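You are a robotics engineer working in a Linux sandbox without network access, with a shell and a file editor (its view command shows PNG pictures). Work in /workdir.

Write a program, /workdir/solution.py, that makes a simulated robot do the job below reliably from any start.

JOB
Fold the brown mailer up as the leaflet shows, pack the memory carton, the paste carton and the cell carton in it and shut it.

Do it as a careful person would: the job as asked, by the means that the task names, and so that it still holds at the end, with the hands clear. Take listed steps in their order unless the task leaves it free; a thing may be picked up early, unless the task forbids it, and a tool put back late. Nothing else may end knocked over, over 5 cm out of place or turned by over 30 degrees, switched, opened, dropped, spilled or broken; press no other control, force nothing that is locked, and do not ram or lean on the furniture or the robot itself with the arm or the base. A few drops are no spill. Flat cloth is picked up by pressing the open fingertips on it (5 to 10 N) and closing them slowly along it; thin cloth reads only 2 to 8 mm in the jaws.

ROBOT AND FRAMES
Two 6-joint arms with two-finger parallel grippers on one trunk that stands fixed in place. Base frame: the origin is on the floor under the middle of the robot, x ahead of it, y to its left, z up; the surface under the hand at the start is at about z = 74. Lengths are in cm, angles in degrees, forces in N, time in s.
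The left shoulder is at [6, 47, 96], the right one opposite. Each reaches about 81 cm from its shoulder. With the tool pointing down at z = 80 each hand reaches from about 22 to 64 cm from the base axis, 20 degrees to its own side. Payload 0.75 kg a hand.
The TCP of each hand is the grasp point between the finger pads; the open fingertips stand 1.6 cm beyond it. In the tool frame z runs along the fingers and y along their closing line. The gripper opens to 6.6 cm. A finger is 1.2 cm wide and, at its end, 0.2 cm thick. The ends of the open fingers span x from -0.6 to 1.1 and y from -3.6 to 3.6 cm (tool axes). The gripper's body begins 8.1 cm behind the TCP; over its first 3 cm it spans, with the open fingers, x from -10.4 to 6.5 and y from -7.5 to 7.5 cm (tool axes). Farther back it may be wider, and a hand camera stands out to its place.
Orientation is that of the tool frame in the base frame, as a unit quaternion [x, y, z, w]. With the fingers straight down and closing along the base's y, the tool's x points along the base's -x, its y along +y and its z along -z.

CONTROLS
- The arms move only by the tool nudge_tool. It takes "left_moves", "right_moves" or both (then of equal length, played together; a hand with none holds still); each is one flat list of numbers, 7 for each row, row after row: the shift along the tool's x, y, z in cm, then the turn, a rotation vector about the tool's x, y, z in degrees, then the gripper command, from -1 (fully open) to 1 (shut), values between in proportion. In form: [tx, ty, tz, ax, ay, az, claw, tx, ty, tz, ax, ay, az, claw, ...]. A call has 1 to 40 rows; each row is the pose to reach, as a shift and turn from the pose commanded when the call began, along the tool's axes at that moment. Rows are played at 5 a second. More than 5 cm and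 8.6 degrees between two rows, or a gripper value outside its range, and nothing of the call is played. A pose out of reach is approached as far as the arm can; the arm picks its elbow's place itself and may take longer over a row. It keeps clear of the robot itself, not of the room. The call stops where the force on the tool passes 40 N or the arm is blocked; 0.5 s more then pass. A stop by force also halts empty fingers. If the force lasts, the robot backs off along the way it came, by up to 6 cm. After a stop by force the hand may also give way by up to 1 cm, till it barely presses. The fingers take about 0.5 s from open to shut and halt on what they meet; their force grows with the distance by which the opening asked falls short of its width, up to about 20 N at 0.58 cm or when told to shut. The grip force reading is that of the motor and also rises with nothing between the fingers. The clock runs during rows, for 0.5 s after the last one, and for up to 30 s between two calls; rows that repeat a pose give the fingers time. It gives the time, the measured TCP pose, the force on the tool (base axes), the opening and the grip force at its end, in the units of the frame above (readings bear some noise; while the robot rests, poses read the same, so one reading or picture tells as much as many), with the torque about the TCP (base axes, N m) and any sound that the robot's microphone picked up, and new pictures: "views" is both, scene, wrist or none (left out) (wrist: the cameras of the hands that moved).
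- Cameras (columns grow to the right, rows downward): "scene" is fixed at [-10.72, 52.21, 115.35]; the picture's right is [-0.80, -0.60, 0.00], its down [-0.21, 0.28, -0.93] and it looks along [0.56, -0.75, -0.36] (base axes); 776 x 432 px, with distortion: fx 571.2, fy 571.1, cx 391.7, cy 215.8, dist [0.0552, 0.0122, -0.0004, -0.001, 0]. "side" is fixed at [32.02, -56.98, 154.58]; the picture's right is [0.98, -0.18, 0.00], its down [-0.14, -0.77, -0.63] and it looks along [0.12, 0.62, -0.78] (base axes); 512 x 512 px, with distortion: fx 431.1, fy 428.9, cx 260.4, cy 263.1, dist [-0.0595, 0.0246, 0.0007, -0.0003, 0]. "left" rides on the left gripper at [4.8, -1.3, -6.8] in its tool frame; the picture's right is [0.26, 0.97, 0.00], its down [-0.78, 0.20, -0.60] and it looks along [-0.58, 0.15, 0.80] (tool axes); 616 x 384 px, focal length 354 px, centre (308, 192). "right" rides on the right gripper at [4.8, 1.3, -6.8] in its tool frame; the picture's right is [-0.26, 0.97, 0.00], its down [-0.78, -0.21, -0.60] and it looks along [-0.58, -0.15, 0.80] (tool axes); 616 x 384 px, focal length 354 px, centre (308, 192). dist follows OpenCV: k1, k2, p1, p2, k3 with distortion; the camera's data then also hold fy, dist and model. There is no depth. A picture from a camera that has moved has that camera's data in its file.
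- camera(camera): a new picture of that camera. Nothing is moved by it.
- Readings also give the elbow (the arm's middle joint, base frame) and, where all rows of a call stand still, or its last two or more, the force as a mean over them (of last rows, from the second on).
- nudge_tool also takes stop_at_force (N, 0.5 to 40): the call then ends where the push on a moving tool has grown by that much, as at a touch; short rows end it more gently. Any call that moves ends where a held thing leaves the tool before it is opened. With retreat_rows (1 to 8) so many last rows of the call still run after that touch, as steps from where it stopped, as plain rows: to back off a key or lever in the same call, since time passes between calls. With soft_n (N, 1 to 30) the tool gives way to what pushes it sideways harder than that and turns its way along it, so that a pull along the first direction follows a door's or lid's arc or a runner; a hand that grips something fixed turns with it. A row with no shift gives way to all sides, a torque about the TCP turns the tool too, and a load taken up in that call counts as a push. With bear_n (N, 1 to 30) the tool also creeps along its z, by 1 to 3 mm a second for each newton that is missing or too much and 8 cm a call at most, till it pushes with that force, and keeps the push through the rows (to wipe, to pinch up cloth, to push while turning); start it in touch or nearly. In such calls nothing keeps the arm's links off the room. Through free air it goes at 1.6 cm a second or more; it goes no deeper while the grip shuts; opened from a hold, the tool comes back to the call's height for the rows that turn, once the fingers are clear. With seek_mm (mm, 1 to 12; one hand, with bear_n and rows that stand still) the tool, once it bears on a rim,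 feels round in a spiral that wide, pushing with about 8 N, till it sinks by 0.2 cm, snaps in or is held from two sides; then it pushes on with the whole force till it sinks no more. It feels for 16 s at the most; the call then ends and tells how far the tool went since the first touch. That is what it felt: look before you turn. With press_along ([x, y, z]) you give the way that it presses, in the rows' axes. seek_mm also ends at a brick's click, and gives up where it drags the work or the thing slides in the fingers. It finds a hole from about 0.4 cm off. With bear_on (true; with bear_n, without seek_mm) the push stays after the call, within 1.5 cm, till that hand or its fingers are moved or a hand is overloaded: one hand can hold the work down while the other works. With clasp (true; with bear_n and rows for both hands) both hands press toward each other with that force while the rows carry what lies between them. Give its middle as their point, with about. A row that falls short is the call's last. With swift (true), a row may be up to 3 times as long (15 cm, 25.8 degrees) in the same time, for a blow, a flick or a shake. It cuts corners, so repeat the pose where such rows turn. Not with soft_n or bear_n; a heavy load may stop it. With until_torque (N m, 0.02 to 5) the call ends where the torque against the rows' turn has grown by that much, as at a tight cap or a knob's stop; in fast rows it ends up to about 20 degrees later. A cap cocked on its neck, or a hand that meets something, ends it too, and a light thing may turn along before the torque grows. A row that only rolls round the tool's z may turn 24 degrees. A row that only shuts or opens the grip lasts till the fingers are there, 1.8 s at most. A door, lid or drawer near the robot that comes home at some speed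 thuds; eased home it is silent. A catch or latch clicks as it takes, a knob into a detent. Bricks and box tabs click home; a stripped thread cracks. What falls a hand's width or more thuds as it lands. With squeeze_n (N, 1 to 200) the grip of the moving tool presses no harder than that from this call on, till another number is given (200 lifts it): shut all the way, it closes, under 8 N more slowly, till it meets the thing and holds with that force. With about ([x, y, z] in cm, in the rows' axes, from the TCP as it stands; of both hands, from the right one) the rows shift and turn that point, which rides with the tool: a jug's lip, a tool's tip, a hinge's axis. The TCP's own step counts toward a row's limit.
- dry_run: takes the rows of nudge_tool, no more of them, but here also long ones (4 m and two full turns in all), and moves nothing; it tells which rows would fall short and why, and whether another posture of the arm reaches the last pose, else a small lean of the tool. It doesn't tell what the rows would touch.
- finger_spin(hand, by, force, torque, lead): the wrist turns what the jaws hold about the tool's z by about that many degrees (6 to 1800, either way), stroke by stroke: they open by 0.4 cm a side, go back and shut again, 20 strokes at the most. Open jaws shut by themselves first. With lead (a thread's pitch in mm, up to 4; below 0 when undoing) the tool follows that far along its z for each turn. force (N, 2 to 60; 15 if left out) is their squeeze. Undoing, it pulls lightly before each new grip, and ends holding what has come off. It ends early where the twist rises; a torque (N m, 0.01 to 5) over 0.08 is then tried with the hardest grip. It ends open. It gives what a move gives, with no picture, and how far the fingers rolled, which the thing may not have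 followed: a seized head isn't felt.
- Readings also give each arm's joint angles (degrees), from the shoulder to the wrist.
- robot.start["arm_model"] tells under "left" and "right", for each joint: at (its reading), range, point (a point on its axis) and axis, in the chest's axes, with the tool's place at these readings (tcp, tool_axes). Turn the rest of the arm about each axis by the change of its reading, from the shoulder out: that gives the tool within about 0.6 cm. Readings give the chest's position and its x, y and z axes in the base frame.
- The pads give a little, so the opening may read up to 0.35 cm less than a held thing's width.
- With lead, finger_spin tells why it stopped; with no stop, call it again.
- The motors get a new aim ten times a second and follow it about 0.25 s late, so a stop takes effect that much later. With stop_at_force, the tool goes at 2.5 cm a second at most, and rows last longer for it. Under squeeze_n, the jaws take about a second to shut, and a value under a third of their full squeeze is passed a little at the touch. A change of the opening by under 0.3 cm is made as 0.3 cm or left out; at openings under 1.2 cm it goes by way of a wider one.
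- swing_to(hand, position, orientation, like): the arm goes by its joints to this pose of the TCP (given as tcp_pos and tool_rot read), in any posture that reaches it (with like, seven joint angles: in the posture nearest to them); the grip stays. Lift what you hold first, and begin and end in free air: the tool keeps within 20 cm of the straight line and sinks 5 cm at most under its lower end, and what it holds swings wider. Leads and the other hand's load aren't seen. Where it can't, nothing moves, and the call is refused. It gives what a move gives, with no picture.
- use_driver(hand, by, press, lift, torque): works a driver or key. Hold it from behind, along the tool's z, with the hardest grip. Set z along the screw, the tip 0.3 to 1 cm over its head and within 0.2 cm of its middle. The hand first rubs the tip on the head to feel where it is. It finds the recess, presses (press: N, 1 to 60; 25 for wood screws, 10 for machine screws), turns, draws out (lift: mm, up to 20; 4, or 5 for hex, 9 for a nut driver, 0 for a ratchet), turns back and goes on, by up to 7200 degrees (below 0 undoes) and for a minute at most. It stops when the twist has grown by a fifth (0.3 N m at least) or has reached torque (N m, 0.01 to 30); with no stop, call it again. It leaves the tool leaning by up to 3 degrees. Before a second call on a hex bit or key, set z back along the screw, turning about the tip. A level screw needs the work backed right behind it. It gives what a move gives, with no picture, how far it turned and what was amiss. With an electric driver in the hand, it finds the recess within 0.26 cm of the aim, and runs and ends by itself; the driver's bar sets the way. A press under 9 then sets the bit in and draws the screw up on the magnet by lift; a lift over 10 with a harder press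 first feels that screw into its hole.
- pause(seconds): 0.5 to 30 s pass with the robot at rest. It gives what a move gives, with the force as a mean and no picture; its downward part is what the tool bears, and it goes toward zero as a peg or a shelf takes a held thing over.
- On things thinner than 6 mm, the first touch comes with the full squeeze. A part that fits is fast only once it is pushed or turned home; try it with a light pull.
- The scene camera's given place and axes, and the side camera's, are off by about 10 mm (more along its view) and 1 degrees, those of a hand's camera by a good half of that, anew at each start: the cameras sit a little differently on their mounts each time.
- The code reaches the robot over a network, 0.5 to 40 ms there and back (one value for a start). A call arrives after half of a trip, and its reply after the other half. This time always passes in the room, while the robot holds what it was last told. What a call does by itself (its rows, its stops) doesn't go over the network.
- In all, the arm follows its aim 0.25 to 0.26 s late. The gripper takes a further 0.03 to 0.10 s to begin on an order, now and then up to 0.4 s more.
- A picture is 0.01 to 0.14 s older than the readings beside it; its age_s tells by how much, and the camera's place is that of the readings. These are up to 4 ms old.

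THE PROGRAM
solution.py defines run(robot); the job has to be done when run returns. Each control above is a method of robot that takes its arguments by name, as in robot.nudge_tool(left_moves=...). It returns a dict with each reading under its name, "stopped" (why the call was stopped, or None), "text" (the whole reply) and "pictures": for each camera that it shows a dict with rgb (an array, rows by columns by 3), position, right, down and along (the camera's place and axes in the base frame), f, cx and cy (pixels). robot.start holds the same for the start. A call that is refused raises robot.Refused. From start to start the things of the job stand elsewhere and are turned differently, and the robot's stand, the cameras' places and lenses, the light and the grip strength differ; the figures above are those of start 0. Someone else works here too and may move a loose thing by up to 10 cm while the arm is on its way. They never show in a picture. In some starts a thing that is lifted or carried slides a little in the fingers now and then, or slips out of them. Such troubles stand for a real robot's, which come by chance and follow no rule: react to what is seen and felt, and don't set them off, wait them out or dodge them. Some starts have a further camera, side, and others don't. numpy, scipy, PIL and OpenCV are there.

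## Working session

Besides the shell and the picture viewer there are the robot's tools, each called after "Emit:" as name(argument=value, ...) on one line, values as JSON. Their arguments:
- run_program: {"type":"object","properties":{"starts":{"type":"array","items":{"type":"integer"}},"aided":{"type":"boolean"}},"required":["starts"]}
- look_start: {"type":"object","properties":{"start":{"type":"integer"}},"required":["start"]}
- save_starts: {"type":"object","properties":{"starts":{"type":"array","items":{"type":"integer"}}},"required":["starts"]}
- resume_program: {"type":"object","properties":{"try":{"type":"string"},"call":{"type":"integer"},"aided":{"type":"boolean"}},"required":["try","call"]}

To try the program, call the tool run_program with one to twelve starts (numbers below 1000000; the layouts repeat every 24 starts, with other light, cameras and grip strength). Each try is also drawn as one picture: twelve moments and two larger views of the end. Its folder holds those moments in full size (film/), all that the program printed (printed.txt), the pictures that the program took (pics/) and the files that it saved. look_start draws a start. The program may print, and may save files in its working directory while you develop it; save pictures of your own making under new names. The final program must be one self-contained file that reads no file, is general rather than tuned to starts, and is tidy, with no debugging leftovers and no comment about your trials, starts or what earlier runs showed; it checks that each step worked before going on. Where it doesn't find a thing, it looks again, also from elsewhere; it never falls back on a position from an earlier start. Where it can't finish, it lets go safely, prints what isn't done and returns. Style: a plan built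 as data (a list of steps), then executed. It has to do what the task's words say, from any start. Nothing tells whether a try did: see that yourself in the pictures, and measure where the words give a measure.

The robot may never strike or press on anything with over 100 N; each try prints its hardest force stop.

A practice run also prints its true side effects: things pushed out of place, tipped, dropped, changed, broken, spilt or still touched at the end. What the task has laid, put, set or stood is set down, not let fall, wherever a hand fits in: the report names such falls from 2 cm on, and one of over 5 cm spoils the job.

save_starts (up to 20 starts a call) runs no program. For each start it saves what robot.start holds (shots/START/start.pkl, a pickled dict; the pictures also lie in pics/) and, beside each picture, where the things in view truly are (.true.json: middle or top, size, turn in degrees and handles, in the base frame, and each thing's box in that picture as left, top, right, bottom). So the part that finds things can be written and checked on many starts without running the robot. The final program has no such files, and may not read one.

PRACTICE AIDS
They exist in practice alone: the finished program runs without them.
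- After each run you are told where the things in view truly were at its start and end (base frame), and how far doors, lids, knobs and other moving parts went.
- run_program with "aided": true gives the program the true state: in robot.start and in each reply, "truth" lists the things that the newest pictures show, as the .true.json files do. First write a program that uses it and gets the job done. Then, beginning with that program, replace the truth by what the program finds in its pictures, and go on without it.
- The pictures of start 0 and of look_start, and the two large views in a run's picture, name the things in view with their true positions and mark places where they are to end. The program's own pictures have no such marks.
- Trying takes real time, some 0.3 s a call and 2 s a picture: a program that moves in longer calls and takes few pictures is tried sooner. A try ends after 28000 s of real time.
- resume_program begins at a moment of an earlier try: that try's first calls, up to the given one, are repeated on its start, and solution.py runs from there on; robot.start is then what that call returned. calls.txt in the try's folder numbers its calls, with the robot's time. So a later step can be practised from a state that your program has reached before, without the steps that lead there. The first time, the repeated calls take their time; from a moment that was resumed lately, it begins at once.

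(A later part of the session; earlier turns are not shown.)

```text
truly, parts that move: brown mailer back wall turns from 90 (shut) to 0 (open) degrees: -0 at the start, -0.1 to 92.7 on the way, 91.1 at the end; brown mailer left back ear turns from 90 (shut) to 0 (open) degrees: 0 at the start, -20.7 to 148.2 on the way, 89.5 at the end; brown mailer left outer wall turns from 90 (shut) to 0 (open) degrees: -0 at the start, -0.2 to 90.4 on the way, 89.6 at the end; brown mailer lid turns from 90 (shut) to 0 (open) degrees: -0 at the start, -5.6 to 91.5 on the way, 91.5 at the end; brown mailer front wall turns from 90 (shut) to 0 (open) degrees: 0 at the start, 0 to 143 on the way, 89.2 at the end; brown mailer left wall top turns from 90 (shut) to 0 (open) degrees: -0 at the start, -0.1 to 98.2 on the way, 81.7 at the end; brown mailer left lid wing turns from 90 (shut) to 0 (open) degrees: 0 at the start, 0 to 159.3 on the way, 94.4 at the end; brown mailer right back ear turns from 90 (shut) to 0 (open) degrees: 0 at the start, -21.8 to 151.7 on the way, 89.4 at the end
Trouble with 'pack the cartons': the cell carton isn't between the fingers.
Trouble with 'pack the cartons': the cell carton has been moved.
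The mailer is folded, packed and shut.

start 221: the program ran to its end; ended at 1122 s after 587 calls; force stops 0; side effects: none; picture: runs/077_start221/film.png
truly, at the start (base frame, cm): brown mailer middle [40.8, -9.3, 74.1], turned -173.0 degrees; memory carton middle [60.7, 5.8, 74.8], turned -107.0 degrees; brown mailer inside top [40.8, -9.7, 74.3], turned -173.0 degrees; paste carton middle [38.6, 7.6, 74.9], turned -23.0 degrees; cell carton middle [47.5, 10.9, 74.8], turned -94.0 degrees; brown mailer right outer wall middle [28.9, -10.8, 74.1], turned to -0.0 degrees (shut 90.0, open 0.0); brown mailer right back ear middle [31.1, -18.7, 74.1], turned to 0.0 degrees (shut 90.0, open 0.0); brown mailer right wall top middle [25.4, -11.2, 74.1], turned to -0.0 degrees (shut 90.0, open 0.0); brown mailer back wall middle [41.8, -17.5, 74.1], turned to -0.0 degrees (shut 90.0, open 0.0); brown mailer right front ear middle [29.1, -2.5, 74.1], turned to -0.0 degrees (shut 90.0, open 0.0); brown mailer right inner wall middle [22.0, -11.6, 74.1], turned to -0.0 degrees (shut 90.0, open 0.0); brown mailer front wall middle [39.8, -1.1, 74.1], turned to 0.0 degrees (shut 90.0, open 0.0); brown mailer right lid wing middle [32.8, -26.8, 74.1], turned to 0.0 degrees (shut 90.0, open 0.0); brown mailer lid middle [42.8, -25.6, 74.1], turned to -0.0 degrees (shut 90.0, open 0.0); brown mailer left back ear middle [52.4, -16.1, 74.1], turned to 0.0 degrees (shut 90.0, open 0.0); brown mailer left outer wall middle [52.7, -7.8, 74.1], turned to -0.0 degrees (shut 90.0, open 0.0)
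truly, at the end (base frame, cm): brown mailer left wall top middle [41.7, -1.2, 80.5], turned to 83.1 degrees (shut 90.0, open 0.0); brown mailer right wall top middle [41.8, -18.2, 80.5], turned to 82.9 degrees (shut 90.0, open 0.0); brown mailer left outer wall middle [41.6, -0.8, 77.3], turned to 89.6 degrees (shut 90.0, open 0.0); brown mailer right outer wall middle [41.9, -18.5, 77.3], turned to 89.6 degrees (shut 90.0, open 0.0); brown mailer left inner wall middle [41.7, -1.6, 77.5], turned to 96.1 degrees (shut 90.0, open 0.0); brown mailer left lid wing middle [41.8, -2.2, 77.9], turned to 94.9 degrees (shut 90.0, open 0.0); brown mailer right inner wall middle [41.8, -17.8, 77.5], turned to 96.4 degrees (shut 90.0, open 0.0); brown mailer right lid wing middle [42.0, -17.2, 77.9], turned to 94.3 degrees (shut 90.0, open 0.0); brown mailer lid middle [41.8, -9.7, 80.2], turned to 91.5 degrees (shut 90.0, open 0.0); brown mailer front wall middle [36.6, -9.8, 77.3], turned to 89.3 degrees (shut 90.0, open 0.0); brown mailer tuck flap middle [36.9, -9.7, 77.2], turned to 88.1 degrees (shut 90.0, open 0.0); brown mailer back wall middle [46.8, -9.6, 77.3], turned to 91.2 degrees (shut 90.0, open 0.0); washing basket middle [40.0, -64.0, 75.7], turned -90.0 degrees; screen cloth middle [44.0, -66.5, 76.4], its own corners [[36.9, -57.5, 74.5], [35.0, -64.0, 74.5], [51.7, -70.8, 77.8], [50.2, -61.3, 76.7]], 29% lying open
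truly, parts that move: brown mailer right outer wall turns from 90 (shut) to 0 (open) degrees: -0 at the start, -0 to 90.4 on the way, 89.6 at the end; brown mailer right back ear turns from 90 (shut) to 0 (open) degrees: 0 at the start, -22.6 to 151.6 on the way, 89.4 at the end; brown mailer right wall top turns from 90 (shut) to 0 (open) degrees: -0 at the start, -0 to 98 on the way, 82.9 at the end; brown mailer back wall turns from 90 (shut) to 0 (open) degrees: -0 at the start, -0 to 92.7 on the way, 91.2 at the end; brown mailer right front ear turns from 90 (shut) to 0 (open) degrees: -0 at the start, -14.9 to 158 on the way, 89.4 at the end; brown mailer right inner wall turns from 90 (shut) to 0 (open) degrees: -0 at the start, -0 to 116.3 on the way, 96.4 at the end; brown mailer front wall turns from 90 (shut) to 0 (open) degrees: 0 at the start, 0 to 142.7 on the way, 89.3 at the end; brown mailer right lid wing turns from 90 (shut) to 0 (open) degrees: 0 at the start, 0 to 159.3 on the way, 94.3 at the end
The mailer is folded, packed and shut.

start 223: the program ran to its end; ended at 1071 s after 556 calls; force stops 0; side effects: none; picture: runs/077_start223/film.png
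truly, at the start (base frame, cm): brown mailer middle [37.2, -32.1, 74.1], turned -80.0 degrees; memory carton middle [27.0, 2.5, 74.8], turned 147.0 degrees; brown mailer inside top [37.6, -32.0, 74.3], turned -80.0 degrees; paste carton middle [38.1, -2.0, 74.9], turned -87.0 degrees; cell carton middle [55.1, -9.4, 74.8], turned 73.0 degrees; brown mailer left inner wall middle [34.0, -13.5, 74.1], turned to -0.0 degrees (shut 90.0, open 0.0); brown mailer left wall top middle [34.6, -16.8, 74.1], turned to -0.0 degrees (shut 90.0, open 0.0); brown mailer front wall middle [29.0, -33.5, 74.1], turned to 0.0 degrees (shut 90.0, open 0.0); brown mailer right outer wall middle [39.2, -43.9, 74.1], turned to -0.0 degrees (shut 90.0, open 0.0); brown mailer left outer wall middle [35.1, -20.2, 74.1], turned to -0.0 degrees (shut 90.0, open 0.0); brown mailer right front ear middle [31.0, -44.1, 74.1], turned to -0.0 degrees (shut 90.0, open 0.0); brown mailer right wall top middle [39.8, -47.3, 74.1], turned to -0.0 degrees (shut 90.0, open 0.0); brown mailer left back ear middle [43.4, -20.1, 74.1], turned to 0.0 degrees (shut 90.0, open 0.0); brown mailer back wall middle [45.4, -30.7, 74.1], turned to -0.0 degrees (shut 90.0, open 0.0); brown mailer right back ear middle [47.0, -41.3, 74.1], turned to 0.0 degrees (shut 90.0, open 0.0); brown mailer right inner wall middle [40.4, -50.7, 74.1], turned to -0.0 degrees (shut 90.0, open 0.0)
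truly, at the end (base frame, cm): brown mailer right wall top middle [41.0, -18.6, 80.5], turned to 82.8 degrees (shut 90.0, open 0.0); brown mailer left wall top middle [41.3, -1.6, 80.5], turned to 83.3 degrees (shut 90.0, open 0.0); brown mailer right outer wall middle [41.0, -19.0, 77.3], turned to 89.6 degrees (shut 90.0, open 0.0); brown mailer right inner wall middle [41.0, -18.3, 77.5], turned to 96.5 degrees (shut 90.0, open 0.0); brown mailer right lid wing middle [41.2, -17.7, 77.9], turned to 94.2 degrees (shut 90.0, open 0.0); brown mailer left outer wall middle [41.3, -1.3, 77.3], turned to 89.6 degrees (shut 90.0, open 0.0); brown mailer left inner wall middle [41.3, -2.0, 77.5], turned to 96.0 degrees (shut 90.0, open 0.0); brown mailer left lid wing middle [41.4, -2.6, 77.9], turned to 94.3 degrees (shut 90.0, open 0.0); brown mailer lid middle [41.2, -10.1, 80.2], turned to 91.5 degrees (shut 90.0, open 0.0); brown mailer front wall middle [36.0, -10.0, 77.3], turned to 89.2 degrees (shut 90.0, open 0.0); brown mailer tuck flap middle [36.3, -10.0, 77.2], turned to 88.1 degrees (shut 90.0, open 0.0); brown mailer back wall middle [46.3, -10.2, 77.3], turned to 91.1 degrees (shut 90.0, open 0.0); leaflet middle [77.8, -14.1, 87.3], turned -70.0 degrees
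truly, parts that move: brown mailer left inner wall turns from 90 (shut) to 0 (open) degrees: -0 at the start, -0.1 to 112 on the way, 96 at the end; brown mailer left wall top turns from 90 (shut) to 0 (open) degrees: -0 at the start, -0 to 98.3 on the way, 83.3 at the end; brown mailer front wall turns from 90 (shut) to 0 (open) degrees: 0 at the start, 0 to 142.3 on the way, 89.2 at the end; brown mailer right outer wall turns from 90 (shut) to 0 (open) degrees: -0 at the start, -0 to 90.4 on the way, 89.6 at the end; brown mailer left outer wall turns from 90 (shut) to 0 (open) degrees: -0 at the start, -0.1 to 90.4 on the way, 89.6 at the end; brown mailer right front ear turns from 90 (shut) to 0 (open) degrees: -0 at the start, -14.2 to 158.1 on the way, 89.4 at the end; brown mailer right wall top turns from 90 (shut) to 0 (open) degrees: -0 at the start, -0 to 96.4 on the way, 82.8 at the end; brown mailer left back ear turns from 90 (shut) to 0 (open) degrees: 0 at the start, -17.5 to 150.3 on the way, 89.5 at the end
The mailer is folded, packed and shut.

start 226: the program ran to its end; ended at 1197 s after 634 calls; force stops 0; side effects: none; picture: runs/077_start226/film.png
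truly, at the start (base frame, cm): brown mailer middle [46.0, -24.5, 74.1], turned -164.0 degrees; memory carton middle [61.0, 12.3, 74.8], turned -118.0 degrees; brown mailer inside top [46.1, -24.9, 74.3], turned -164.0 degrees; paste carton middle [46.4, 11.7, 74.9], turned -71.0 degrees; cell carton middle [47.5, 1.3, 74.8], turned 152.0 degrees; brown mailer right front ear middle [33.3, -19.7, 74.1], turned to -0.0 degrees (shut 90.0, open 0.0); brown mailer right outer wall middle [34.5, -27.9, 74.1], turned to -0.0 degrees (shut 90.0, open 0.0); brown mailer front wall middle [43.6, -16.5, 74.1], turned to 0.0 degrees (shut 90.0, open 0.0); brown mailer right wall top middle [31.1, -28.9, 74.1], turned to -0.0 degrees (shut 90.0, open 0.0); brown mailer right inner wall middle [27.9, -29.8, 74.1], turned to -0.0 degrees (shut 90.0, open 0.0); brown mailer right back ear middle [38.0, -35.3, 74.1], turned to 0.0 degrees (shut 90.0, open 0.0); brown mailer back wall middle [48.3, -32.4, 74.1], turned to -0.0 degrees (shut 90.0, open 0.0); brown mailer left front ear middle [54.0, -13.6, 74.1], turned to -0.0 degrees (shut 90.0, open 0.0); brown mailer left outer wall middle [57.5, -21.1, 74.1], turned to -0.0 degrees (shut 90.0, open 0.0); brown mailer right lid wing middle [41.0, -43.1, 74.1], turned to 0.0 degrees (shut 90.0, open 0.0); brown mailer left back ear middle [58.6, -29.2, 74.1], turned to 0.0 degrees (shut 90.0, open 0.0)
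truly, at the end (base frame, cm): brown mailer right wall top middle [40.3, -18.8, 80.5], turned to 81.0 degrees (shut 90.0, open 0.0); brown mailer left wall top middle [40.5, -1.8, 80.5], turned to 81.8 degrees (shut 90.0, open 0.0); brown mailer right outer wall middle [40.3, -19.1, 77.3], turned to 89.6 degrees (shut 90.0, open 0.0); brown mailer right inner wall middle [40.3, -18.4, 77.5], turned to 98.3 degrees (shut 90.0, open 0.0); brown mailer right lid wing middle [40.4, -17.8, 77.9], turned to 94.4 degrees (shut 90.0, open 0.0); brown mailer left outer wall middle [40.5, -1.4, 77.3], turned to 89.6 degrees (shut 90.0, open 0.0); brown mailer left inner wall middle [40.4, -2.1, 77.5], turned to 97.5 degrees (shut 90.0, open 0.0); brown mailer left lid wing middle [40.6, -2.8, 77.9], turned to 94.6 degrees (shut 90.0, open 0.0); brown mailer lid middle [40.4, -10.3, 80.2], turned to 91.5 degrees (shut 90.0, open 0.0); brown mailer front wall middle [35.2, -10.2, 77.3], turned to 89.2 degrees (shut 90.0, open 0.0); brown mailer tuck flap middle [35.5, -10.2, 77.2], turned to 88.1 degrees (shut 90.0, open 0.0); brown mailer back wall middle [45.4, -10.3, 77.3], turned to 91.1 degrees (shut 90.0, open 0.0); washing basket middle [45.0, -64.0, 75.7], turned -90.0 degrees; screen cloth middle [49.0, -66.5, 76.4], its own corners [[42.0, -57.5, 74.5], [40.1, -64.0, 74.5], [56.7, -70.8, 77.8], [55.3, -61.3, 76.7]], 29% lying open
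truly, parts that move: brown mailer right front ear turns from 90 (shut) to 0 (open) degrees: -0 at the start, -10.9 to 159.2 on the way, 89.5 at the end; brown mailer right outer wall turns from 90 (shut) to 0 (open) degrees: -0 at the start, -0 to 90.4 on the way, 89.6 at the end; brown mailer front wall turns from 90 (shut) to 0 (open) degrees: 0 at the start, 0 to 141 on the way, 89.2 at the end; brown mailer right wall top turns from 90 (shut) to 0 (open) degrees: -0 at the start, -0 to 97.5 on the way, 81 at the end; brown mailer right inner wall turns from 90 (shut) to 0 (open) degrees: -0 at the start, -0 to 117.6 on the way, 98.3 at the end; brown mailer right back ear turns from 90 (shut) to 0 (open) degrees: 0 at the start, -22.1 to 152.6 on the way, 89.4 at the end; brown mailer back wall turns from 90 (shut) to 0 (open) degrees: -0 at the start, -0.1 to 92.7 on the way, 91.1 at the end; brown mailer left front ear turns from 90 (shut) to 0 (open) degrees: -0 at the start, -9.3 to 168.6 on the way, 90 at the end
The mailer is folded, packed and shut.

start 227: the program ran to its end; ended at 954 s after 543 calls; force stops 0; side effects: none; picture: runs/077_start227/film.png
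truly, at the start (base frame, cm): brown mailer middle [45.0, -25.1, 74.1], turned -153.0 degrees; memory carton middle [25.7, -5.9, 74.8], turned 119.0 degrees; brown mailer inside top [45.2, -25.5, 74.3], turned -153.0 degrees; paste carton middle [36.5, 3.0, 74.9], turned -98.0 degrees; cell carton middle [48.9, -0.4, 74.8], turned 79.0 degrees; brown mailer right back ear middle [39.1, -37.2, 74.1], turned to 0.0 degrees (shut 90.0, open 0.0); brown mailer right lid wing middle [43.4, -44.3, 74.1], turned to 0.0 degrees (shut 90.0, open 0.0); brown mailer back wall middle [48.7, -32.5, 74.1], turned to -0.0 degrees (shut 90.0, open 0.0); brown mailer right outer wall middle [34.3, -30.5, 74.1], turned to -0.0 degrees (shut 90.0, open 0.0); brown mailer lid middle [52.4, -39.8, 74.1], turned to -0.0 degrees (shut 90.0, open 0.0); brown mailer right wall top middle [31.2, -32.1, 74.1], turned to -0.0 degrees (shut 90.0, open 0.0); brown mailer right inner wall middle [28.1, -33.6, 74.1], turned to -0.0 degrees (shut 90.0, open 0.0); brown mailer tuck flap middle [55.9, -46.7, 74.1], turned to -0.0 degrees (shut 90.0, open 0.0); brown mailer right front ear middle [31.7, -22.6, 74.1], turned to -0.0 degrees (shut 90.0, open 0.0); brown mailer left back ear middle [58.3, -27.6, 74.1], turned to 0.0 degrees (shut 90.0, open 0.0); brown mailer left lid wing middle [61.3, -35.3, 74.1], turned to 0.0 degrees (shut 90.0, open 0.0)
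truly, at the end (base frame, cm): brown mailer middle [41.7, -9.1, 74.1], turned -91.0 degrees; memory carton middle [41.8, -9.3, 75.1], turned -2.0 degrees; brown mailer inside top [42.1, -9.1, 74.3], turned -91.0 degrees; paste carton middle [41.9, -14.0, 75.2], turned 178.0 degrees; cell carton middle [62.4, 7.2, 74.8], turned 177.0 degrees; brown mailer left lid wing middle [47.2, 0.8, 85.4], turned to 0.1 degrees (shut 90.0, open 0.0); brown mailer right lid wing middle [46.9, -19.2, 85.4], turned to 1.3 degrees (shut 90.0, open 0.0); brown mailer left wall top middle [41.8, -0.6, 80.5], turned to 85.0 degrees (shut 90.0, open 0.0); brown mailer right wall top middle [41.5, -17.6, 80.5], turned to 85.2 degrees (shut 90.0, open 0.0); brown mailer left outer wall middle [41.8, -0.2, 77.3], turned to 89.6 degrees (shut 90.0, open 0.0); brown mailer left inner wall middle [41.8, -1.0, 77.4], turned to 94.3 degrees (shut 90.0, open 0.0); brown mailer left back ear middle [44.7, -0.6, 77.2], turned to 89.4 degrees (shut 90.0, open 0.0); brown mailer right outer wall middle [41.5, -18.0, 77.3], turned to 89.6 degrees (shut 90.0, open 0.0); brown mailer right inner wall middle [41.6, -17.2, 77.4], turned to 94.2 degrees (shut 90.0, open 0.0); brown mailer tuck flap middle [47.3, -9.2, 93.2], turned to 0.2 degrees (shut 90.0, open 0.0); brown mailer right back ear middle [44.5, -17.6, 77.2], turned to 89.4 degrees (shut 90.0, open 0.0)
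truly, parts that move: brown mailer right back ear turns from 90 (shut) to 0 (open) degrees: 0 at the start, -22.4 to 150.9 on the way, 89.4 at the end; brown mailer right lid wing turns from 90 (shut) to 0 (open) degrees: 0 at the start, -0.1 to 1.5 on the way, 1.3 at the end; brown mailer back wall turns from 90 (shut) to 0 (open) degrees: -0 at the start, -0 to 92.7 on the way, 89.3 at the end; brown mailer right outer wall turns from 90 (shut) to 0 (open) degrees: -0 at the start, -0 to 90.4 on the way, 89.6 at the end; brown mailer lid turns from 90 (shut) to 0 (open) degrees: -0 at the start, -1.5 to 13 on the way, -1.3 at the end; brown mailer right wall top turns from 90 (shut) to 0 (open) degrees: -0 at the start, -0 to 98.1 on the way, 85.2 at the end; brown mailer right inner wall turns from 90 (shut) to 0 (open) degrees: -0 at the start, -0 to 114 on the way, 94.2 at the end; brown mailer tuck flap turns from 90 (shut) to 0 (open) degrees: -0 at the start, -0 to 0.3 on the way, 0.2 at the end
Trouble with 'pack the cartons': there is no way to move a carton.
Trouble with 'pack the cartons': there is no way to move a carton.
Trouble with 'pack the cartons': there is no way to move a carton.
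Trouble with 'pack the cartons': there is no way to move a carton.
Trouble with 'pack the cartons': there is no way to move a carton.
Trouble with 'pack the cartons': there is no way to move a carton.
Trouble with 'pack the cartons': there is no way to move a carton.
Trouble with 'pack the cartons': there is no way to move a carton.
Trouble with 'pack the cartons': there is no way to move a carton.
Trouble with 'pack the cartons': there is no way to move a carton.
Trouble with 'pack the cartons': there is no way to move a carton.
Trouble with 'pack the cartons': there is no way to move a carton.
Trouble with 'pack the cartons': there is no way to move a carton.
Trouble with 'pack the cartons': there is no way to move a carton.
Trouble with 'pack the cartons': there is no way to move a carton.
Trouble with 'pack the cartons': there is no way to move a carton.
Trouble with 'pack the cartons': there is no way to move a carton.
Trouble with 'pack the cartons': there is no way to move a carton.
Not done: pack the cartons; bend the right wing in; bend the left wing in; bend the tuck; shut the lid; press the lid home

start 232: the program ran to its end; ended at 1106 s after 596 calls; force stops 0; side effects: none; picture: runs/077_start232/film.png
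truly, at the start (base frame, cm): brown mailer middle [45.2, -9.4, 74.1], turned 149.0 degrees; memory carton middle [37.0, 24.3, 74.8], turned -66.0 degrees; brown mailer inside top [45.0, -9.7, 74.3], turned 149.0 degrees; paste carton middle [32.1, 13.5, 74.9], turned 53.0 degrees; cell carton middle [57.6, 15.1, 74.8], turned 92.0 degrees; brown mailer right back ear middle [31.8, -10.7, 74.1], turned to 0.0 degrees (shut 90.0, open 0.0); brown mailer right outer wall middle [35.0, -3.1, 74.1], turned to -0.0 degrees (shut 90.0, open 0.0); brown mailer right wall top middle [32.0, -1.3, 74.1], turned to -0.0 degrees (shut 90.0, open 0.0); brown mailer right inner wall middle [29.1, 0.5, 74.1], turned to -0.0 degrees (shut 90.0, open 0.0); brown mailer back wall middle [40.9, -16.5, 74.1], turned to -0.0 degrees (shut 90.0, open 0.0); brown mailer right front ear middle [40.3, 3.2, 74.1], turned to -0.0 degrees (shut 90.0, open 0.0); brown mailer right lid wing middle [28.1, -18.2, 74.1], turned to 0.0 degrees (shut 90.0, open 0.0); brown mailer front wall middle [49.5, -2.3, 74.1], turned to 0.0 degrees (shut 90.0, open 0.0); brown mailer lid middle [36.6, -23.4, 74.1], turned to -0.0 degrees (shut 90.0, open 0.0); brown mailer left back ear middle [50.1, -21.9, 74.1], turned to 0.0 degrees (shut 90.0, open 0.0); brown mailer left outer wall middle [55.4, -15.6, 74.1], turned to -0.0 degrees (shut 90.0, open 0.0)
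truly, at the end (base frame, cm): brown mailer right wall top middle [41.6, -18.9, 80.5], turned to 83.0 degrees (shut 90.0, open 0.0); brown mailer left wall top middle [42.4, -1.9, 80.5], turned to 83.2 degrees (shut 90.0, open 0.0); brown mailer right outer wall middle [41.6, -19.3, 77.3], turned to 89.6 degrees (shut 90.0, open 0.0); brown mailer right inner wall middle [41.6, -18.6, 77.5], turned to 96.3 degrees (shut 90.0, open 0.0); brown mailer right lid wing middle [41.8, -18.0, 77.9], turned to 94.1 degrees (shut 90.0, open 0.0); brown mailer left outer wall middle [42.5, -1.6, 77.3], turned to 89.6 degrees (shut 90.0, open 0.0); brown mailer left inner wall middle [42.4, -2.3, 77.5], turned to 96.1 degrees (shut 90.0, open 0.0); brown mailer left lid wing middle [42.5, -2.9, 77.9], turned to 93.8 degrees (shut 90.0, open 0.0); brown mailer lid middle [42.0, -10.4, 80.2], turned to 91.5 degrees (shut 90.0, open 0.0); brown mailer front wall middle [36.8, -10.2, 77.3], turned to 89.3 degrees (shut 90.0, open 0.0); brown mailer tuck flap middle [37.1, -10.2, 77.2], turned to 88.1 degrees (shut 90.0, open 0.0); brown mailer back wall middle [47.1, -10.7, 77.3], turned to 91.1 degrees (shut 90.0, open 0.0); washing basket middle [40.0, -54.0, 75.7], turned -90.0 degrees; screen cloth middle [44.0, -56.5, 76.4], its own corners [[36.9, -47.5, 74.5], [35.0, -54.0, 74.5], [51.7, -60.8, 77.8], [50.2, -51.3, 76.7]], 29% lying open; cloth tray middle [63.5, -57.0, 75.2], turned -90.0 degrees
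truly, parts that move: brown mailer right back ear turns from 90 (shut) to 0 (open) degrees: 0 at the start, -22.2 to 149.8 on the way, 89.4 at the end; brown mailer right outer wall turns from 90 (shut) to 0 (open) degrees: -0 at the start, -0 to 90.4 on the way, 89.6 at the end; brown mailer right wall top turns from 90 (shut) to 0 (open) degrees: -0 at the start, -0 to 97.4 on the way, 83 at the end; brown mailer right inner wall turns from 90 (shut) to 0 (open) degrees: -0 at the start, -0 to 114.1 on the way, 96.3 at the end; brown mailer back wall turns from 90 (shut) to 0 (open) degrees: -0 at the start, -0 to 92.7 on the way, 91.1 at the end; brown mailer right front ear turns from 90 (shut) to 0 (open) degrees: -0 at the start, -12.8 to 157.1 on the way, 89.4 at the end; brown mailer right lid wing turns from 90 (shut) to 0 (open) degrees: 0 at the start, 0 to 159 on the way, 94.1 at the end; brown mailer front wall turns from 90 (shut) to 0 (open) degrees: 0 at the start, 0 to 141.7 on the way, 89.3 at the end
Trouble with 'pack the cartons': the right arm can't reach [27.8 14.2 74.4].
The mailer is folded, packed and shut.

start 234: the program ran to its end; ended at 1192 s after 625 calls; force stops 1, the hardest at 40 N; side effects: none; picture: runs/077_start234/film.png
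truly, at the start (base frame, cm): brown mailer middle [35.2, -33.4, 74.1], turned -154.0 degrees; memory carton middle [30.4, -6.1, 74.8], turned 165.0 degrees; brown mailer inside top [35.3, -33.8, 74.3], turned -154.0 degrees; paste carton middle [38.1, 3.7, 74.9], turned -128.0 degrees; cell carton middle [55.1, -6.4, 74.8], turned 76.0 degrees; brown mailer back wall middle [38.9, -40.8, 74.1], turned to -0.0 degrees (shut 90.0, open 0.0); brown mailer right outer wall middle [24.4, -38.7, 74.1], turned to -0.0 degrees (shut 90.0, open 0.0); brown mailer right back ear middle [29.2, -45.5, 74.1], turned to 0.0 degrees (shut 90.0, open 0.0); brown mailer front wall middle [31.5, -26.0, 74.1], turned to 0.0 degrees (shut 90.0, open 0.0); brown mailer right front ear middle [21.9, -30.9, 74.1], turned to -0.0 degrees (shut 90.0, open 0.0); brown mailer right wall top middle [21.3, -40.3, 74.1], turned to -0.0 degrees (shut 90.0, open 0.0); brown mailer left outer wall middle [45.9, -28.0, 74.1], turned to -0.0 degrees (shut 90.0, open 0.0); brown mailer lid middle [42.5, -48.1, 74.1], turned to -0.0 degrees (shut 90.0, open 0.0); brown mailer left back ear middle [48.4, -35.9, 74.1], turned to 0.0 degrees (shut 90.0, open 0.0); brown mailer right inner wall middle [18.3, -41.8, 74.1], turned to -0.0 degrees (shut 90.0, open 0.0); brown mailer right lid wing middle [33.5, -52.6, 74.1], turned to 0.0 degrees (shut 90.0, open 0.0)
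truly, at the end (base frame, cm): brown mailer left wall top middle [41.9, -1.4, 80.5], turned to 81.5 degrees (shut 90.0, open 0.0); brown mailer right wall top middle [41.5, -18.4, 80.5], turned to 82.9 degrees (shut 90.0, open 0.0); brown mailer left outer wall middle [41.9, -1.1, 77.3], turned to 89.6 degrees (shut 90.0, open 0.0); brown mailer right outer wall middle [41.5, -18.7, 77.3], turned to 89.6 degrees (shut 90.0, open 0.0); brown mailer left inner wall middle [41.9, -1.8, 77.5], turned to 97.8 degrees (shut 90.0, open 0.0); brown mailer right inner wall middle [41.5, -18.0, 77.5], turned to 96.4 degrees (shut 90.0, open 0.0); brown mailer left lid wing middle [42.0, -2.4, 77.9], turned to 94.3 degrees (shut 90.0, open 0.0); brown mailer right lid wing middle [41.7, -17.4, 77.9], turned to 95.4 degrees (shut 90.0, open 0.0); brown mailer lid middle [41.7, -9.9, 80.2], turned to 91.5 degrees (shut 90.0, open 0.0); brown mailer front wall middle [36.5, -9.8, 77.3], turned to 89.2 degrees (shut 90.0, open 0.0); brown mailer tuck flap middle [36.8, -9.8, 77.2], turned to 88.1 degrees (shut 90.0, open 0.0); brown mailer back wall middle [46.8, -10.0, 77.3], turned to 91.1 degrees (shut 90.0, open 0.0)
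truly, parts that move: brown mailer back wall turns from 90 (shut) to 0 (open) degrees: -0 at the start, -0 to 92.7 on the way, 91.1 at the end; brown mailer right outer wall turns from 90 (shut) to 0 (open) degrees: -0 at the start, -0 to 90.4 on the way, 89.6 at the end; brown mailer right back ear turns from 90 (shut) to 0 (open) degrees: 0 at the start, -20.7 to 153.6 on the way, 89.4 at the end; brown mailer front wall turns from 90 (shut) to 0 (open) degrees: 0 at the start, 0 to 140.9 on the way, 89.2 at the end; brown mailer right front ear turns from 90 (shut) to 0 (open) degrees: -0 at the start, -10.7 to 158.7 on the way, 89.5 at the end; brown mailer right wall top turns from 90 (shut) to 0 (open) degrees: -0 at the start, -0 to 97.6 on the way, 82.9 at the end; brown mailer left outer wall turns from 90 (shut) to 0 (open) degrees: -0 at the start, -0.2 to 90.4 on the way, 89.6 at the end; brown mailer lid turns from 90 (shut) to 0 (open) degrees: -0 at the start, -5.5 to 91.5 on the way, 91.5 at the end
Trouble with 'move the cartons out of the way': the memory carton isn't between the fingers.
Trouble with 'move the cartons out of the way': the memory carton has been moved.
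Trouble with 'bring the mailer to its place': stopped in row 7 (right hand): the force on the tool passed its limit at 40 N (the readings are from after the stop); the commanded pose is now the measured one.
The mailer is folded, packed and shut.

start 237: the program ran to its end; ended at 1265 s after 664 calls; force stops 0; side effects: none; picture: runs/077_start237/film.png
truly, at the start (base frame, cm): brown mailer middle [37.4, -30.7, 74.1], turned -78.0 degrees; memory carton middle [28.0, -1.7, 74.8], turned 27.0 degrees; brown mailer inside top [37.8, -30.6, 74.3], turned -78.0 degrees; paste carton middle [51.2, -3.7, 74.9], turned 102.0 degrees; cell carton middle [59.6, -4.8, 74.8], turned -177.0 degrees; brown mailer right back ear middle [47.6, -39.5, 74.1], turned to 0.0 degrees (shut 90.0, open 0.0); brown mailer right outer wall middle [39.9, -42.4, 74.1], turned to -0.0 degrees (shut 90.0, open 0.0); brown mailer right wall top middle [40.7, -45.8, 74.1], turned to -0.0 degrees (shut 90.0, open 0.0); brown mailer back wall middle [45.5, -28.9, 74.1], turned to -0.0 degrees (shut 90.0, open 0.0); brown mailer right inner wall middle [41.4, -49.1, 74.1], turned to -0.0 degrees (shut 90.0, open 0.0); brown mailer right lid wing middle [55.6, -37.0, 74.1], turned to 0.0 degrees (shut 90.0, open 0.0); brown mailer right front ear middle [31.7, -42.9, 74.1], turned to -0.0 degrees (shut 90.0, open 0.0); brown mailer lid middle [53.4, -27.2, 74.1], turned to -0.0 degrees (shut 90.0, open 0.0); brown mailer front wall middle [29.3, -32.5, 74.1], turned to 0.0 degrees (shut 90.0, open 0.0); brown mailer left back ear middle [43.1, -18.4, 74.1], turned to 0.0 degrees (shut 90.0, open 0.0); brown mailer left outer wall middle [34.8, -19.0, 74.1],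 turned to -0.0 degrees (shut 90.0, open 0.0)
truly, at the end (base frame, cm): brown mailer left wall top middle [43.0, -1.9, 80.5], turned to 82.5 degrees (shut 90.0, open 0.0); brown mailer right wall top middle [46.1, -18.7, 80.5], turned to 81.2 degrees (shut 90.0, open 0.0); brown mailer left outer wall middle [43.0, -1.6, 77.3], turned to 89.6 degrees (shut 90.0, open 0.0); brown mailer left inner wall middle [43.1, -2.3, 77.5], turned to 96.8 degrees (shut 90.0, open 0.0); brown mailer left lid wing middle [43.4, -2.8, 77.9], turned to 93.4 degrees (shut 90.0, open 0.0); brown mailer right outer wall middle [46.2, -19.0, 77.3], turned to 89.6 degrees (shut 90.0, open 0.0); brown mailer right inner wall middle [46.0, -18.3, 77.5], turned to 98.1 degrees (shut 90.0, open 0.0); brown mailer right lid wing middle [46.1, -17.7, 77.9], turned to 93.8 degrees (shut 90.0, open 0.0); brown mailer front wall middle [39.5, -11.2, 77.3], turned to 89.3 degrees (shut 90.0, open 0.0); brown mailer lid middle [44.6, -10.3, 80.2], turned to 91.5 degrees (shut 90.0, open 0.0); brown mailer tuck flap middle [39.8, -11.2, 77.2], turned to 88.1 degrees (shut 90.0, open 0.0); brown mailer back wall middle [49.6, -9.4, 77.3], turned to 91.1 degrees (shut 90.0, open 0.0); leaflet middle [75.5, -22.1, 87.3], turned -91.0 degrees
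truly, parts that move: brown mailer right back ear turns from 90 (shut) to 0 (open) degrees: 0 at the start, -19.3 to 153.4 on the way, 89.5 at the end; brown mailer right outer wall turns from 90 (shut) to 0 (open) degrees: -0 at the start, -0 to 90.4 on the way, 89.6 at the end; brown mailer right wall top turns from 90 (shut) to 0 (open) degrees: -0 at the start, -0 to 96.2 on the way, 81.2 at the end; brown mailer back wall turns from 90 (shut) to 0 (open) degrees: -0 at the start, -0 to 92.7 on the way, 91.1 at the end; brown mailer right inner wall turns from 90 (shut) to 0 (open) degrees: -0 at the start, -0 to 118.8 on the way, 98.1 at the end; brown mailer right lid wing turns from 90 (shut) to 0 (open) degrees: 0 at the start, -0.1 to 158.7 on the way, 93.8 at the end; brown mailer right front ear turns from 90 (shut) to 0 (open) degrees: -0 at the start, -7.7 to 156.1 on the way, 89.4 at the end; brown mailer lid turns from 90 (shut) to 0 (open) degrees: -0 at the start, -16.7 to 91.5 on the way, 91.5 at the end
Trouble with 'pack the cartons': the left arm can't reach [57.7  4.7 78.9].
Trouble with 'pack the cartons': the left arm can't reach [57.7  4.7 78.9].
Trouble with 'pack the cartons': there is no way to move a carton.
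Trouble with 'pack the cartons': there is no way to move a carton.
Trouble with 'pack the cartons': there is no way to move a carton.
Trouble with 'pack the cartons': there is no way to move a carton.
The mailer is folded, packed and shut.
```

View /workdir/runs/077_start227/film.png

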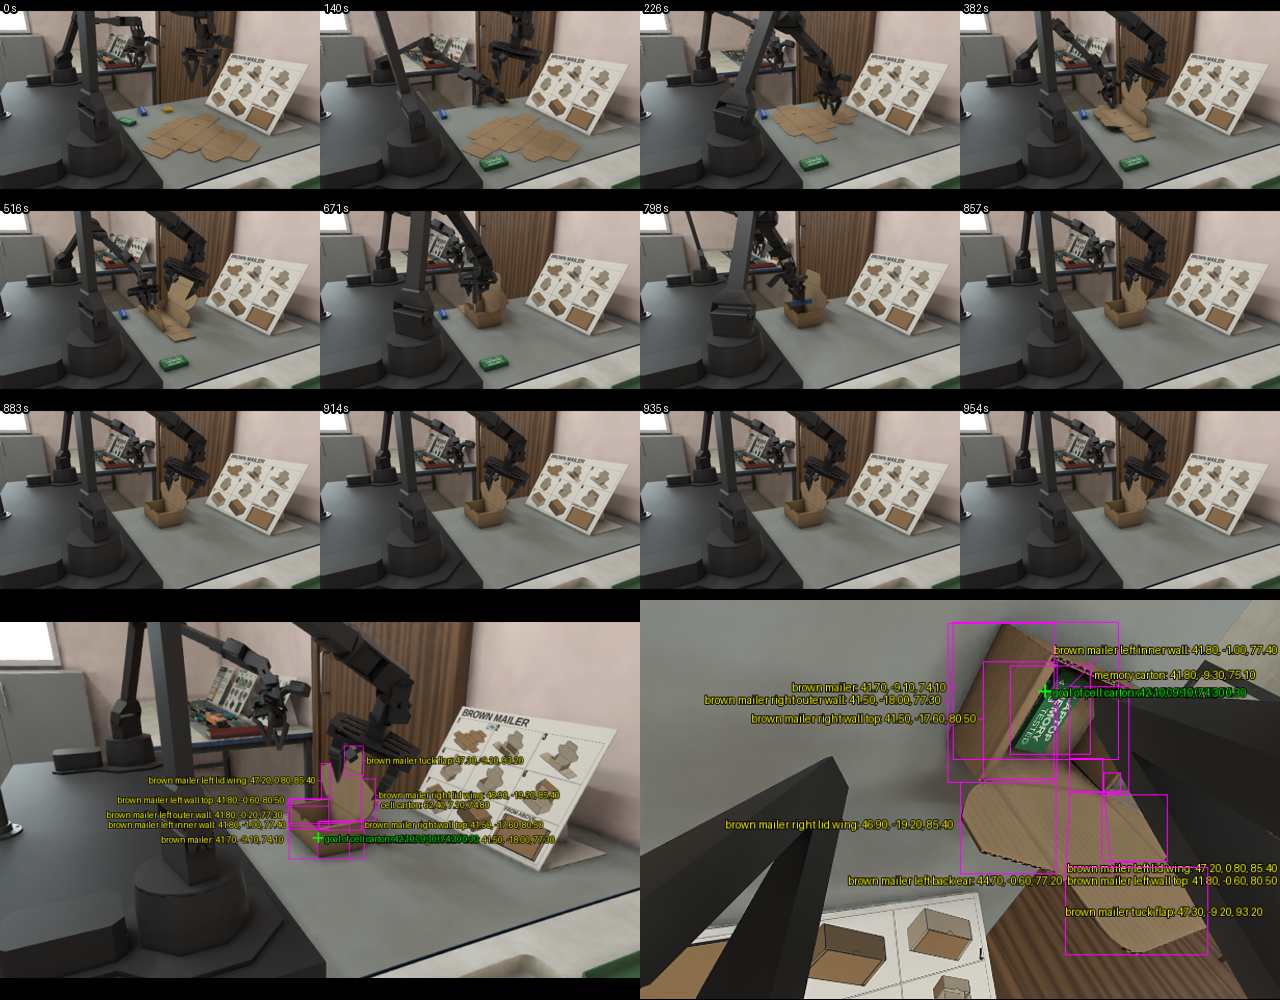

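View /workdir/runs/077_start237/film.png

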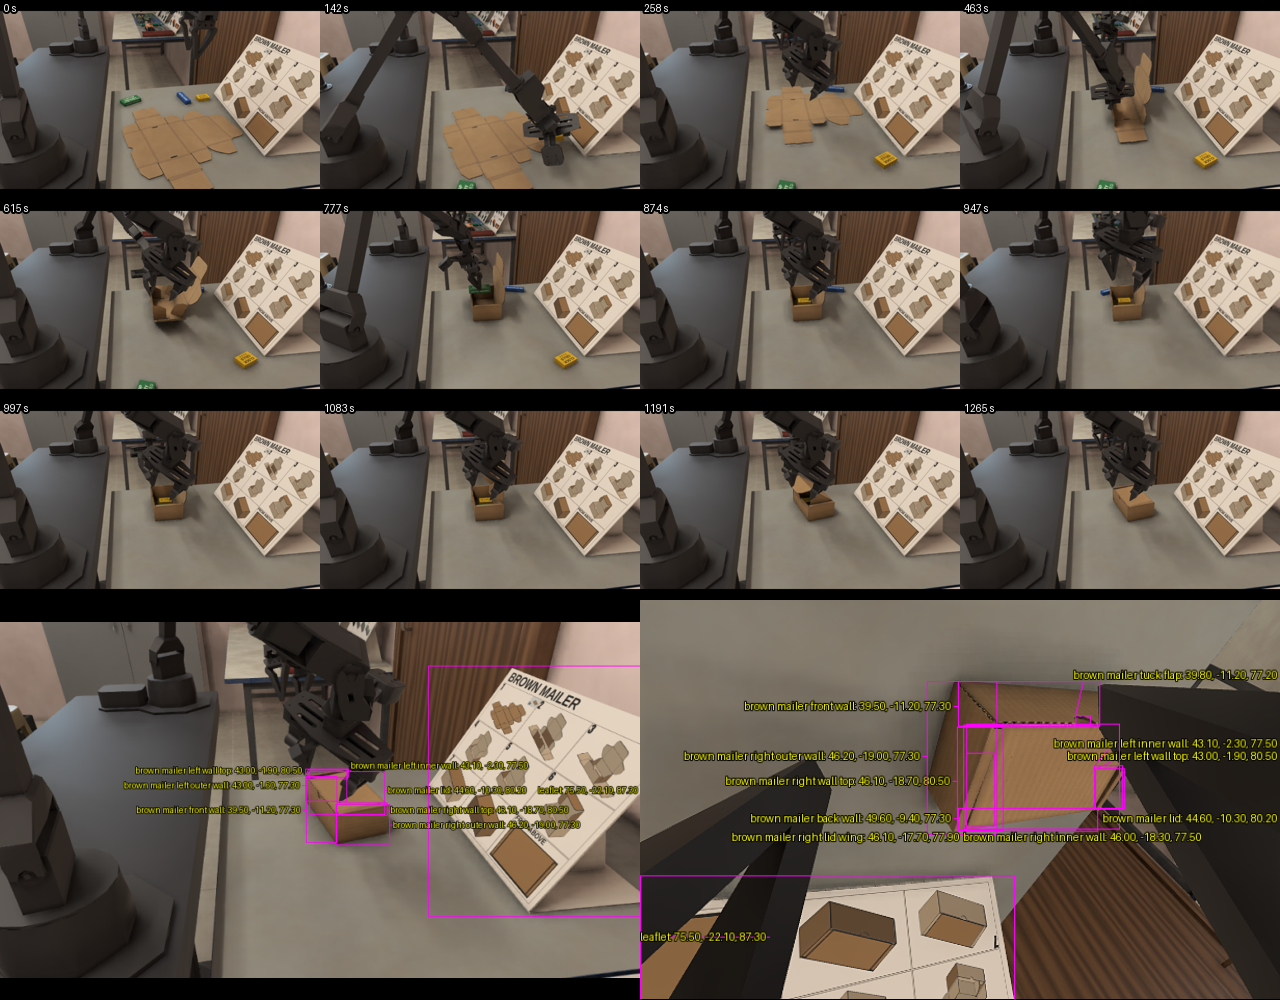

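```bash
cd /workdir; head -c 900 runs/077_start237/calls.txt; echo; ls runs/077_start237/pics | wc -l; cat dev/pc.py; cat dev/rec.py
```

```text
1 0.8 s swing_to
2 1.6 s swing_to
3 5.1 s nudge_tool
4 5.1 s camera
5 5.2 s camera
6 5.2 s camera
7 5.2 s camera
8 7.2 s nudge_tool
9 7.2 s camera
10 7.2 s camera
11 10.0 s nudge_tool
12 10.0 s camera
13 10.0 s camera
14 12.4 s nudge_tool
15 12.4 s camera
16 12.4 s camera
17 15.6 s nudge_tool
18 15.6 s camera
19 15.6 s camera
20 19.2 s nudge_tool
21 19.2 s camera
22 19.3 s camera
23 23.7 s nudge_tool
24 23.7 s camera
25 23.7 s camera
26 55.8 s nudge_tool
27 59.2 s nudge_tool
28 59.2 s camera
29 60.5 s nudge_tool
30 62.0 s nudge_tool
31 63.7 s nudge_tool
32 65.0 s nudge_tool
33 68.4 s nudge_tool
34 69.3 s nudge_tool
35 70.6 s nudge_tool
36 72.0 s nudge_tool
37 73.3 s nudge_tool
38 75.5 s nudge_tool
39 75.5 s camera
40 77.6 s nudge_tool
41 80.3 s nudge_tool
42 82.1 s nudge_tool
43 87.5 s nudge_tool
44 87.5 s camera
45 88.8 s nudge_tool
46 90.3 s nudge_tool
47 92.0 s nudge_tool
48 93.3 s nu
544
# pc.py run cols scale call... : tile the pictures of camera calls of a pure run
import cv2,glob,sys,numpy as np
run=glob.glob('/workdir/runs/'+sys.argv[1])[0];cols=int(sys.argv[2]);sc=float(sys.argv[3])
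calls=[int(l.split()[0]) for l in open(run+'/calls.txt') if 'camera' in l]
fs=[f for f in sorted(glob.glob(run+'/pics/*.png')) if not f.split('/')[-1].startswith('000')]
assert len(fs)==len(calls),(len(fs),len(calls))
M=dict(zip(calls,fs));ims=[]
for a in sys.argv[4:]:
    crop=None
    if '@' in a: a,c=a.split('@');crop=list(map(int,c.split(',')))
    for n in (range(int(a.split('-')[0]),int(a.split('-')[1])+1) if '-' in a else [int(a)]):
        if n in M:
            i=cv2.imread(M[n])
            if crop: i=i[crop[1]:crop[3],crop[0]:crop[2]]
            k=sc*616/i.shape[1] if i.shape[1]>=i.shape[0]*1.6 else sc*384/i.shape[0]
            i=cv2.resize(i,None,fx=k,fy=k,interpolation=cv2.INTER_CUBIC)
            ims.append(cv2.putText(i,f"{n} {M[n].split('_')[-1][:-4]}",(5,18),0,.6,(0,255,255),2))
H=max(i.shape[0] for i in ims);W=max(i.shape[1] for i in ims);ims=[cv2.copyMakeBorder(i,0,H-i.shape[0],0,W-i.shape[1],0) for i in ims]
while len(ims)%cols: ims.append(np.zeros_like(ims[0]))
cv2.imwrite('/tmp/m.png',np.vstack([np.hstack(ims[i:i+cols]) for i in range(0,len(ims),cols)]))

# ---- dev recorder
import pickle,time,sys,os
np.set_printoptions(precision=2,suppress=True,linewidth=200)
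class Rec:
    def __init__(s,robot):
        s.robot=robot;s.Refused=robot.Refused;s.start=robot.start;s.log=[];s.T={};s.n=0;s.keep('start',{},robot.start)
    def keep(s,name,k,r):
        for t in r.get('truth',[]): s.T[t['name'].replace('brown mailer ','')]=t
        e={a:b for a,b in r.items() if a not in('pictures','arm_model')}
        e['pictures']={c:dict(p,rgb=cv2.imencode('.png',p['rgb'])[1]) for c,p in r.get('pictures',{}).items()}
        s.log.append((s.n,name,k,e,dict(s.T)));s.last=r
    def __getattr__(s,name):
        if name.startswith('__'): raise AttributeError(name)
        def call(**k):
            r=getattr(s.robot,name)(**k);s.n+=1;s.keep(name,k,r);return r
        return call
    def save(s): pickle.dump(s.log,open('rec.pkl','wb'))
```

```bash
cd /workdir; tail -n 125 runs/077_start237/calls.txt | awk '{printf "%s:%s:%s ", $1,$2,substr($4,1,1)}'; echo; ls runs/077_start237/pics | grep png | tail -45 | tr '\n' ' '
```

```text
540:991.0:n 541:991.7:n 542:994.4:n 543:997.0:n 544:997.0:c 545:997.0:c 546:999.3:n 547:1000.8:n 548:1002.0:n 549:1002.0:c 550:1002.0:c 551:1002.0:c 552:1002.0:c 553:1005.6:n 554:1006.5:n 555:1009.9:n 556:1018.4:p 557:1020.7:n 558:1024.1:n 559:1024.1:c 560:1024.1:c 561:1024.1:c 562:1024.2:c 563:1034.2:n 564:1037.2:n 565:1039.5:n 566:1039.5:c 567:1039.5:c 568:1041.9:n 569:1043.4:n 570:1044.5:n 571:1044.5:c 572:1044.6:c 573:1044.6:c 574:1044.6:c 575:1048.6:n 576:1049.5:n 577:1052.9:n 578:1061.4:p 579:1063.7:n 580:1067.5:n 581:1067.5:c 582:1067.5:c 583:1067.5:c 584:1067.5:c 585:1076.5:n 586:1079.0:n 587:1083.4:n 588:1083.4:c 589:1083.4:c 590:1085.0:n 591:1087.1:n 592:1087.1:c 593:1087.2:c 594:1087.2:c 595:1087.2:c 596:1091.1:n 597:1092.2:n 598:1093.8:n 599:1099.7:n 600:1110.2:p 601:1112.1:n 602:1113.9:n 603:1118.8:n 604:1118.8:c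 605:1122.0:n 606:1122.0:c 607:1122.0:c 608:1122.0:c 609:1122.0:c 610:1134.0:n 611:1137.0:n 612:1138.3:n 613:1140.8:n 614:1143.0:n 615:1145.5:n 616:1150.0:n 617:1152.4:n 618:1157.9:p 619:1159.8:n 620:1163.1:n 621:1163.1:c 622:1166.3:n 623:1166.3:c 624:1166.3:c 625:1166.3:c 626:1166.4:c 627:1190.9:n 628:1190.9:c 629:1190.9:c 630:1192.2:n 631:1194.4:n 632:1194.4:c 633:1194.4:c 634:1194.4:c 635:1194.5:c 636:1199.0:n 637:1201.3:n 638:1205.4:n 639:1211.9:p 640:1215.3:n 641:1220.8:n 642:1220.8:c 643:1224.2:n 644:1224.2:c 645:1224.2:c 646:1224.2:c 647:1224.2:c 648:1230.9:n 649:1235.0:n 650:1236.3:n 651:1238.9:n 652:1241.1:n 653:1243.6:n 654:1248.6:n 655:1250.9:n 656:1256.4:p 657:1258.3:n 658:1261.3:n 659:1261.3:c 660:1264.7:n 661:1264.7:c 662:1264.7:c 663:1264.7:c 664:1264.7:c 
591_right.png 592_left.png 593_side.png 597_right.png 598_scene.png 602_scene.png 603_right.png 604_left.png 605_side.png 612_scene.png 613_right.png 614_left.png 615_side.png 619_left.png 620_scene.png 623_scene.png 624_right.png 625_left.png 626_side.png 635_right.png 637_scene.png 638_right.png 639_left.png 640_side.png 652_right.png 654_scene.png 655_right.png 656_left.png 657_side.png 659_left.png 660_scene.png 663_scene.png 664_right.png 665_left.png 666_side.png 673_right.png 675_scene.png 676_right.png 677_left.png 678_side.png 690_right.png 692_scene.png 693_right.png 694_left.png 695_side.png 
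```

```bash
cd /workdir && cmp solution.py /tmp/solution_077.py && echo same && wc -l src/*.py solution.py && ls runs | tail -15
```

```text
same
   210 src/bench.py
   459 src/core.py
   450 src/fold.py
   193 src/layout.py
   169 src/model.py
   279 src/pack.py
   193 src/plan.py
   277 src/sight.py
  2230 solution.py
  4460 total
076_start205
076_start207
076_start208
076_start210
076_start211
077_start216
077_start217
077_start219
077_start221
077_start223
077_start226
077_start227
077_start232
077_start234
077_start237
```

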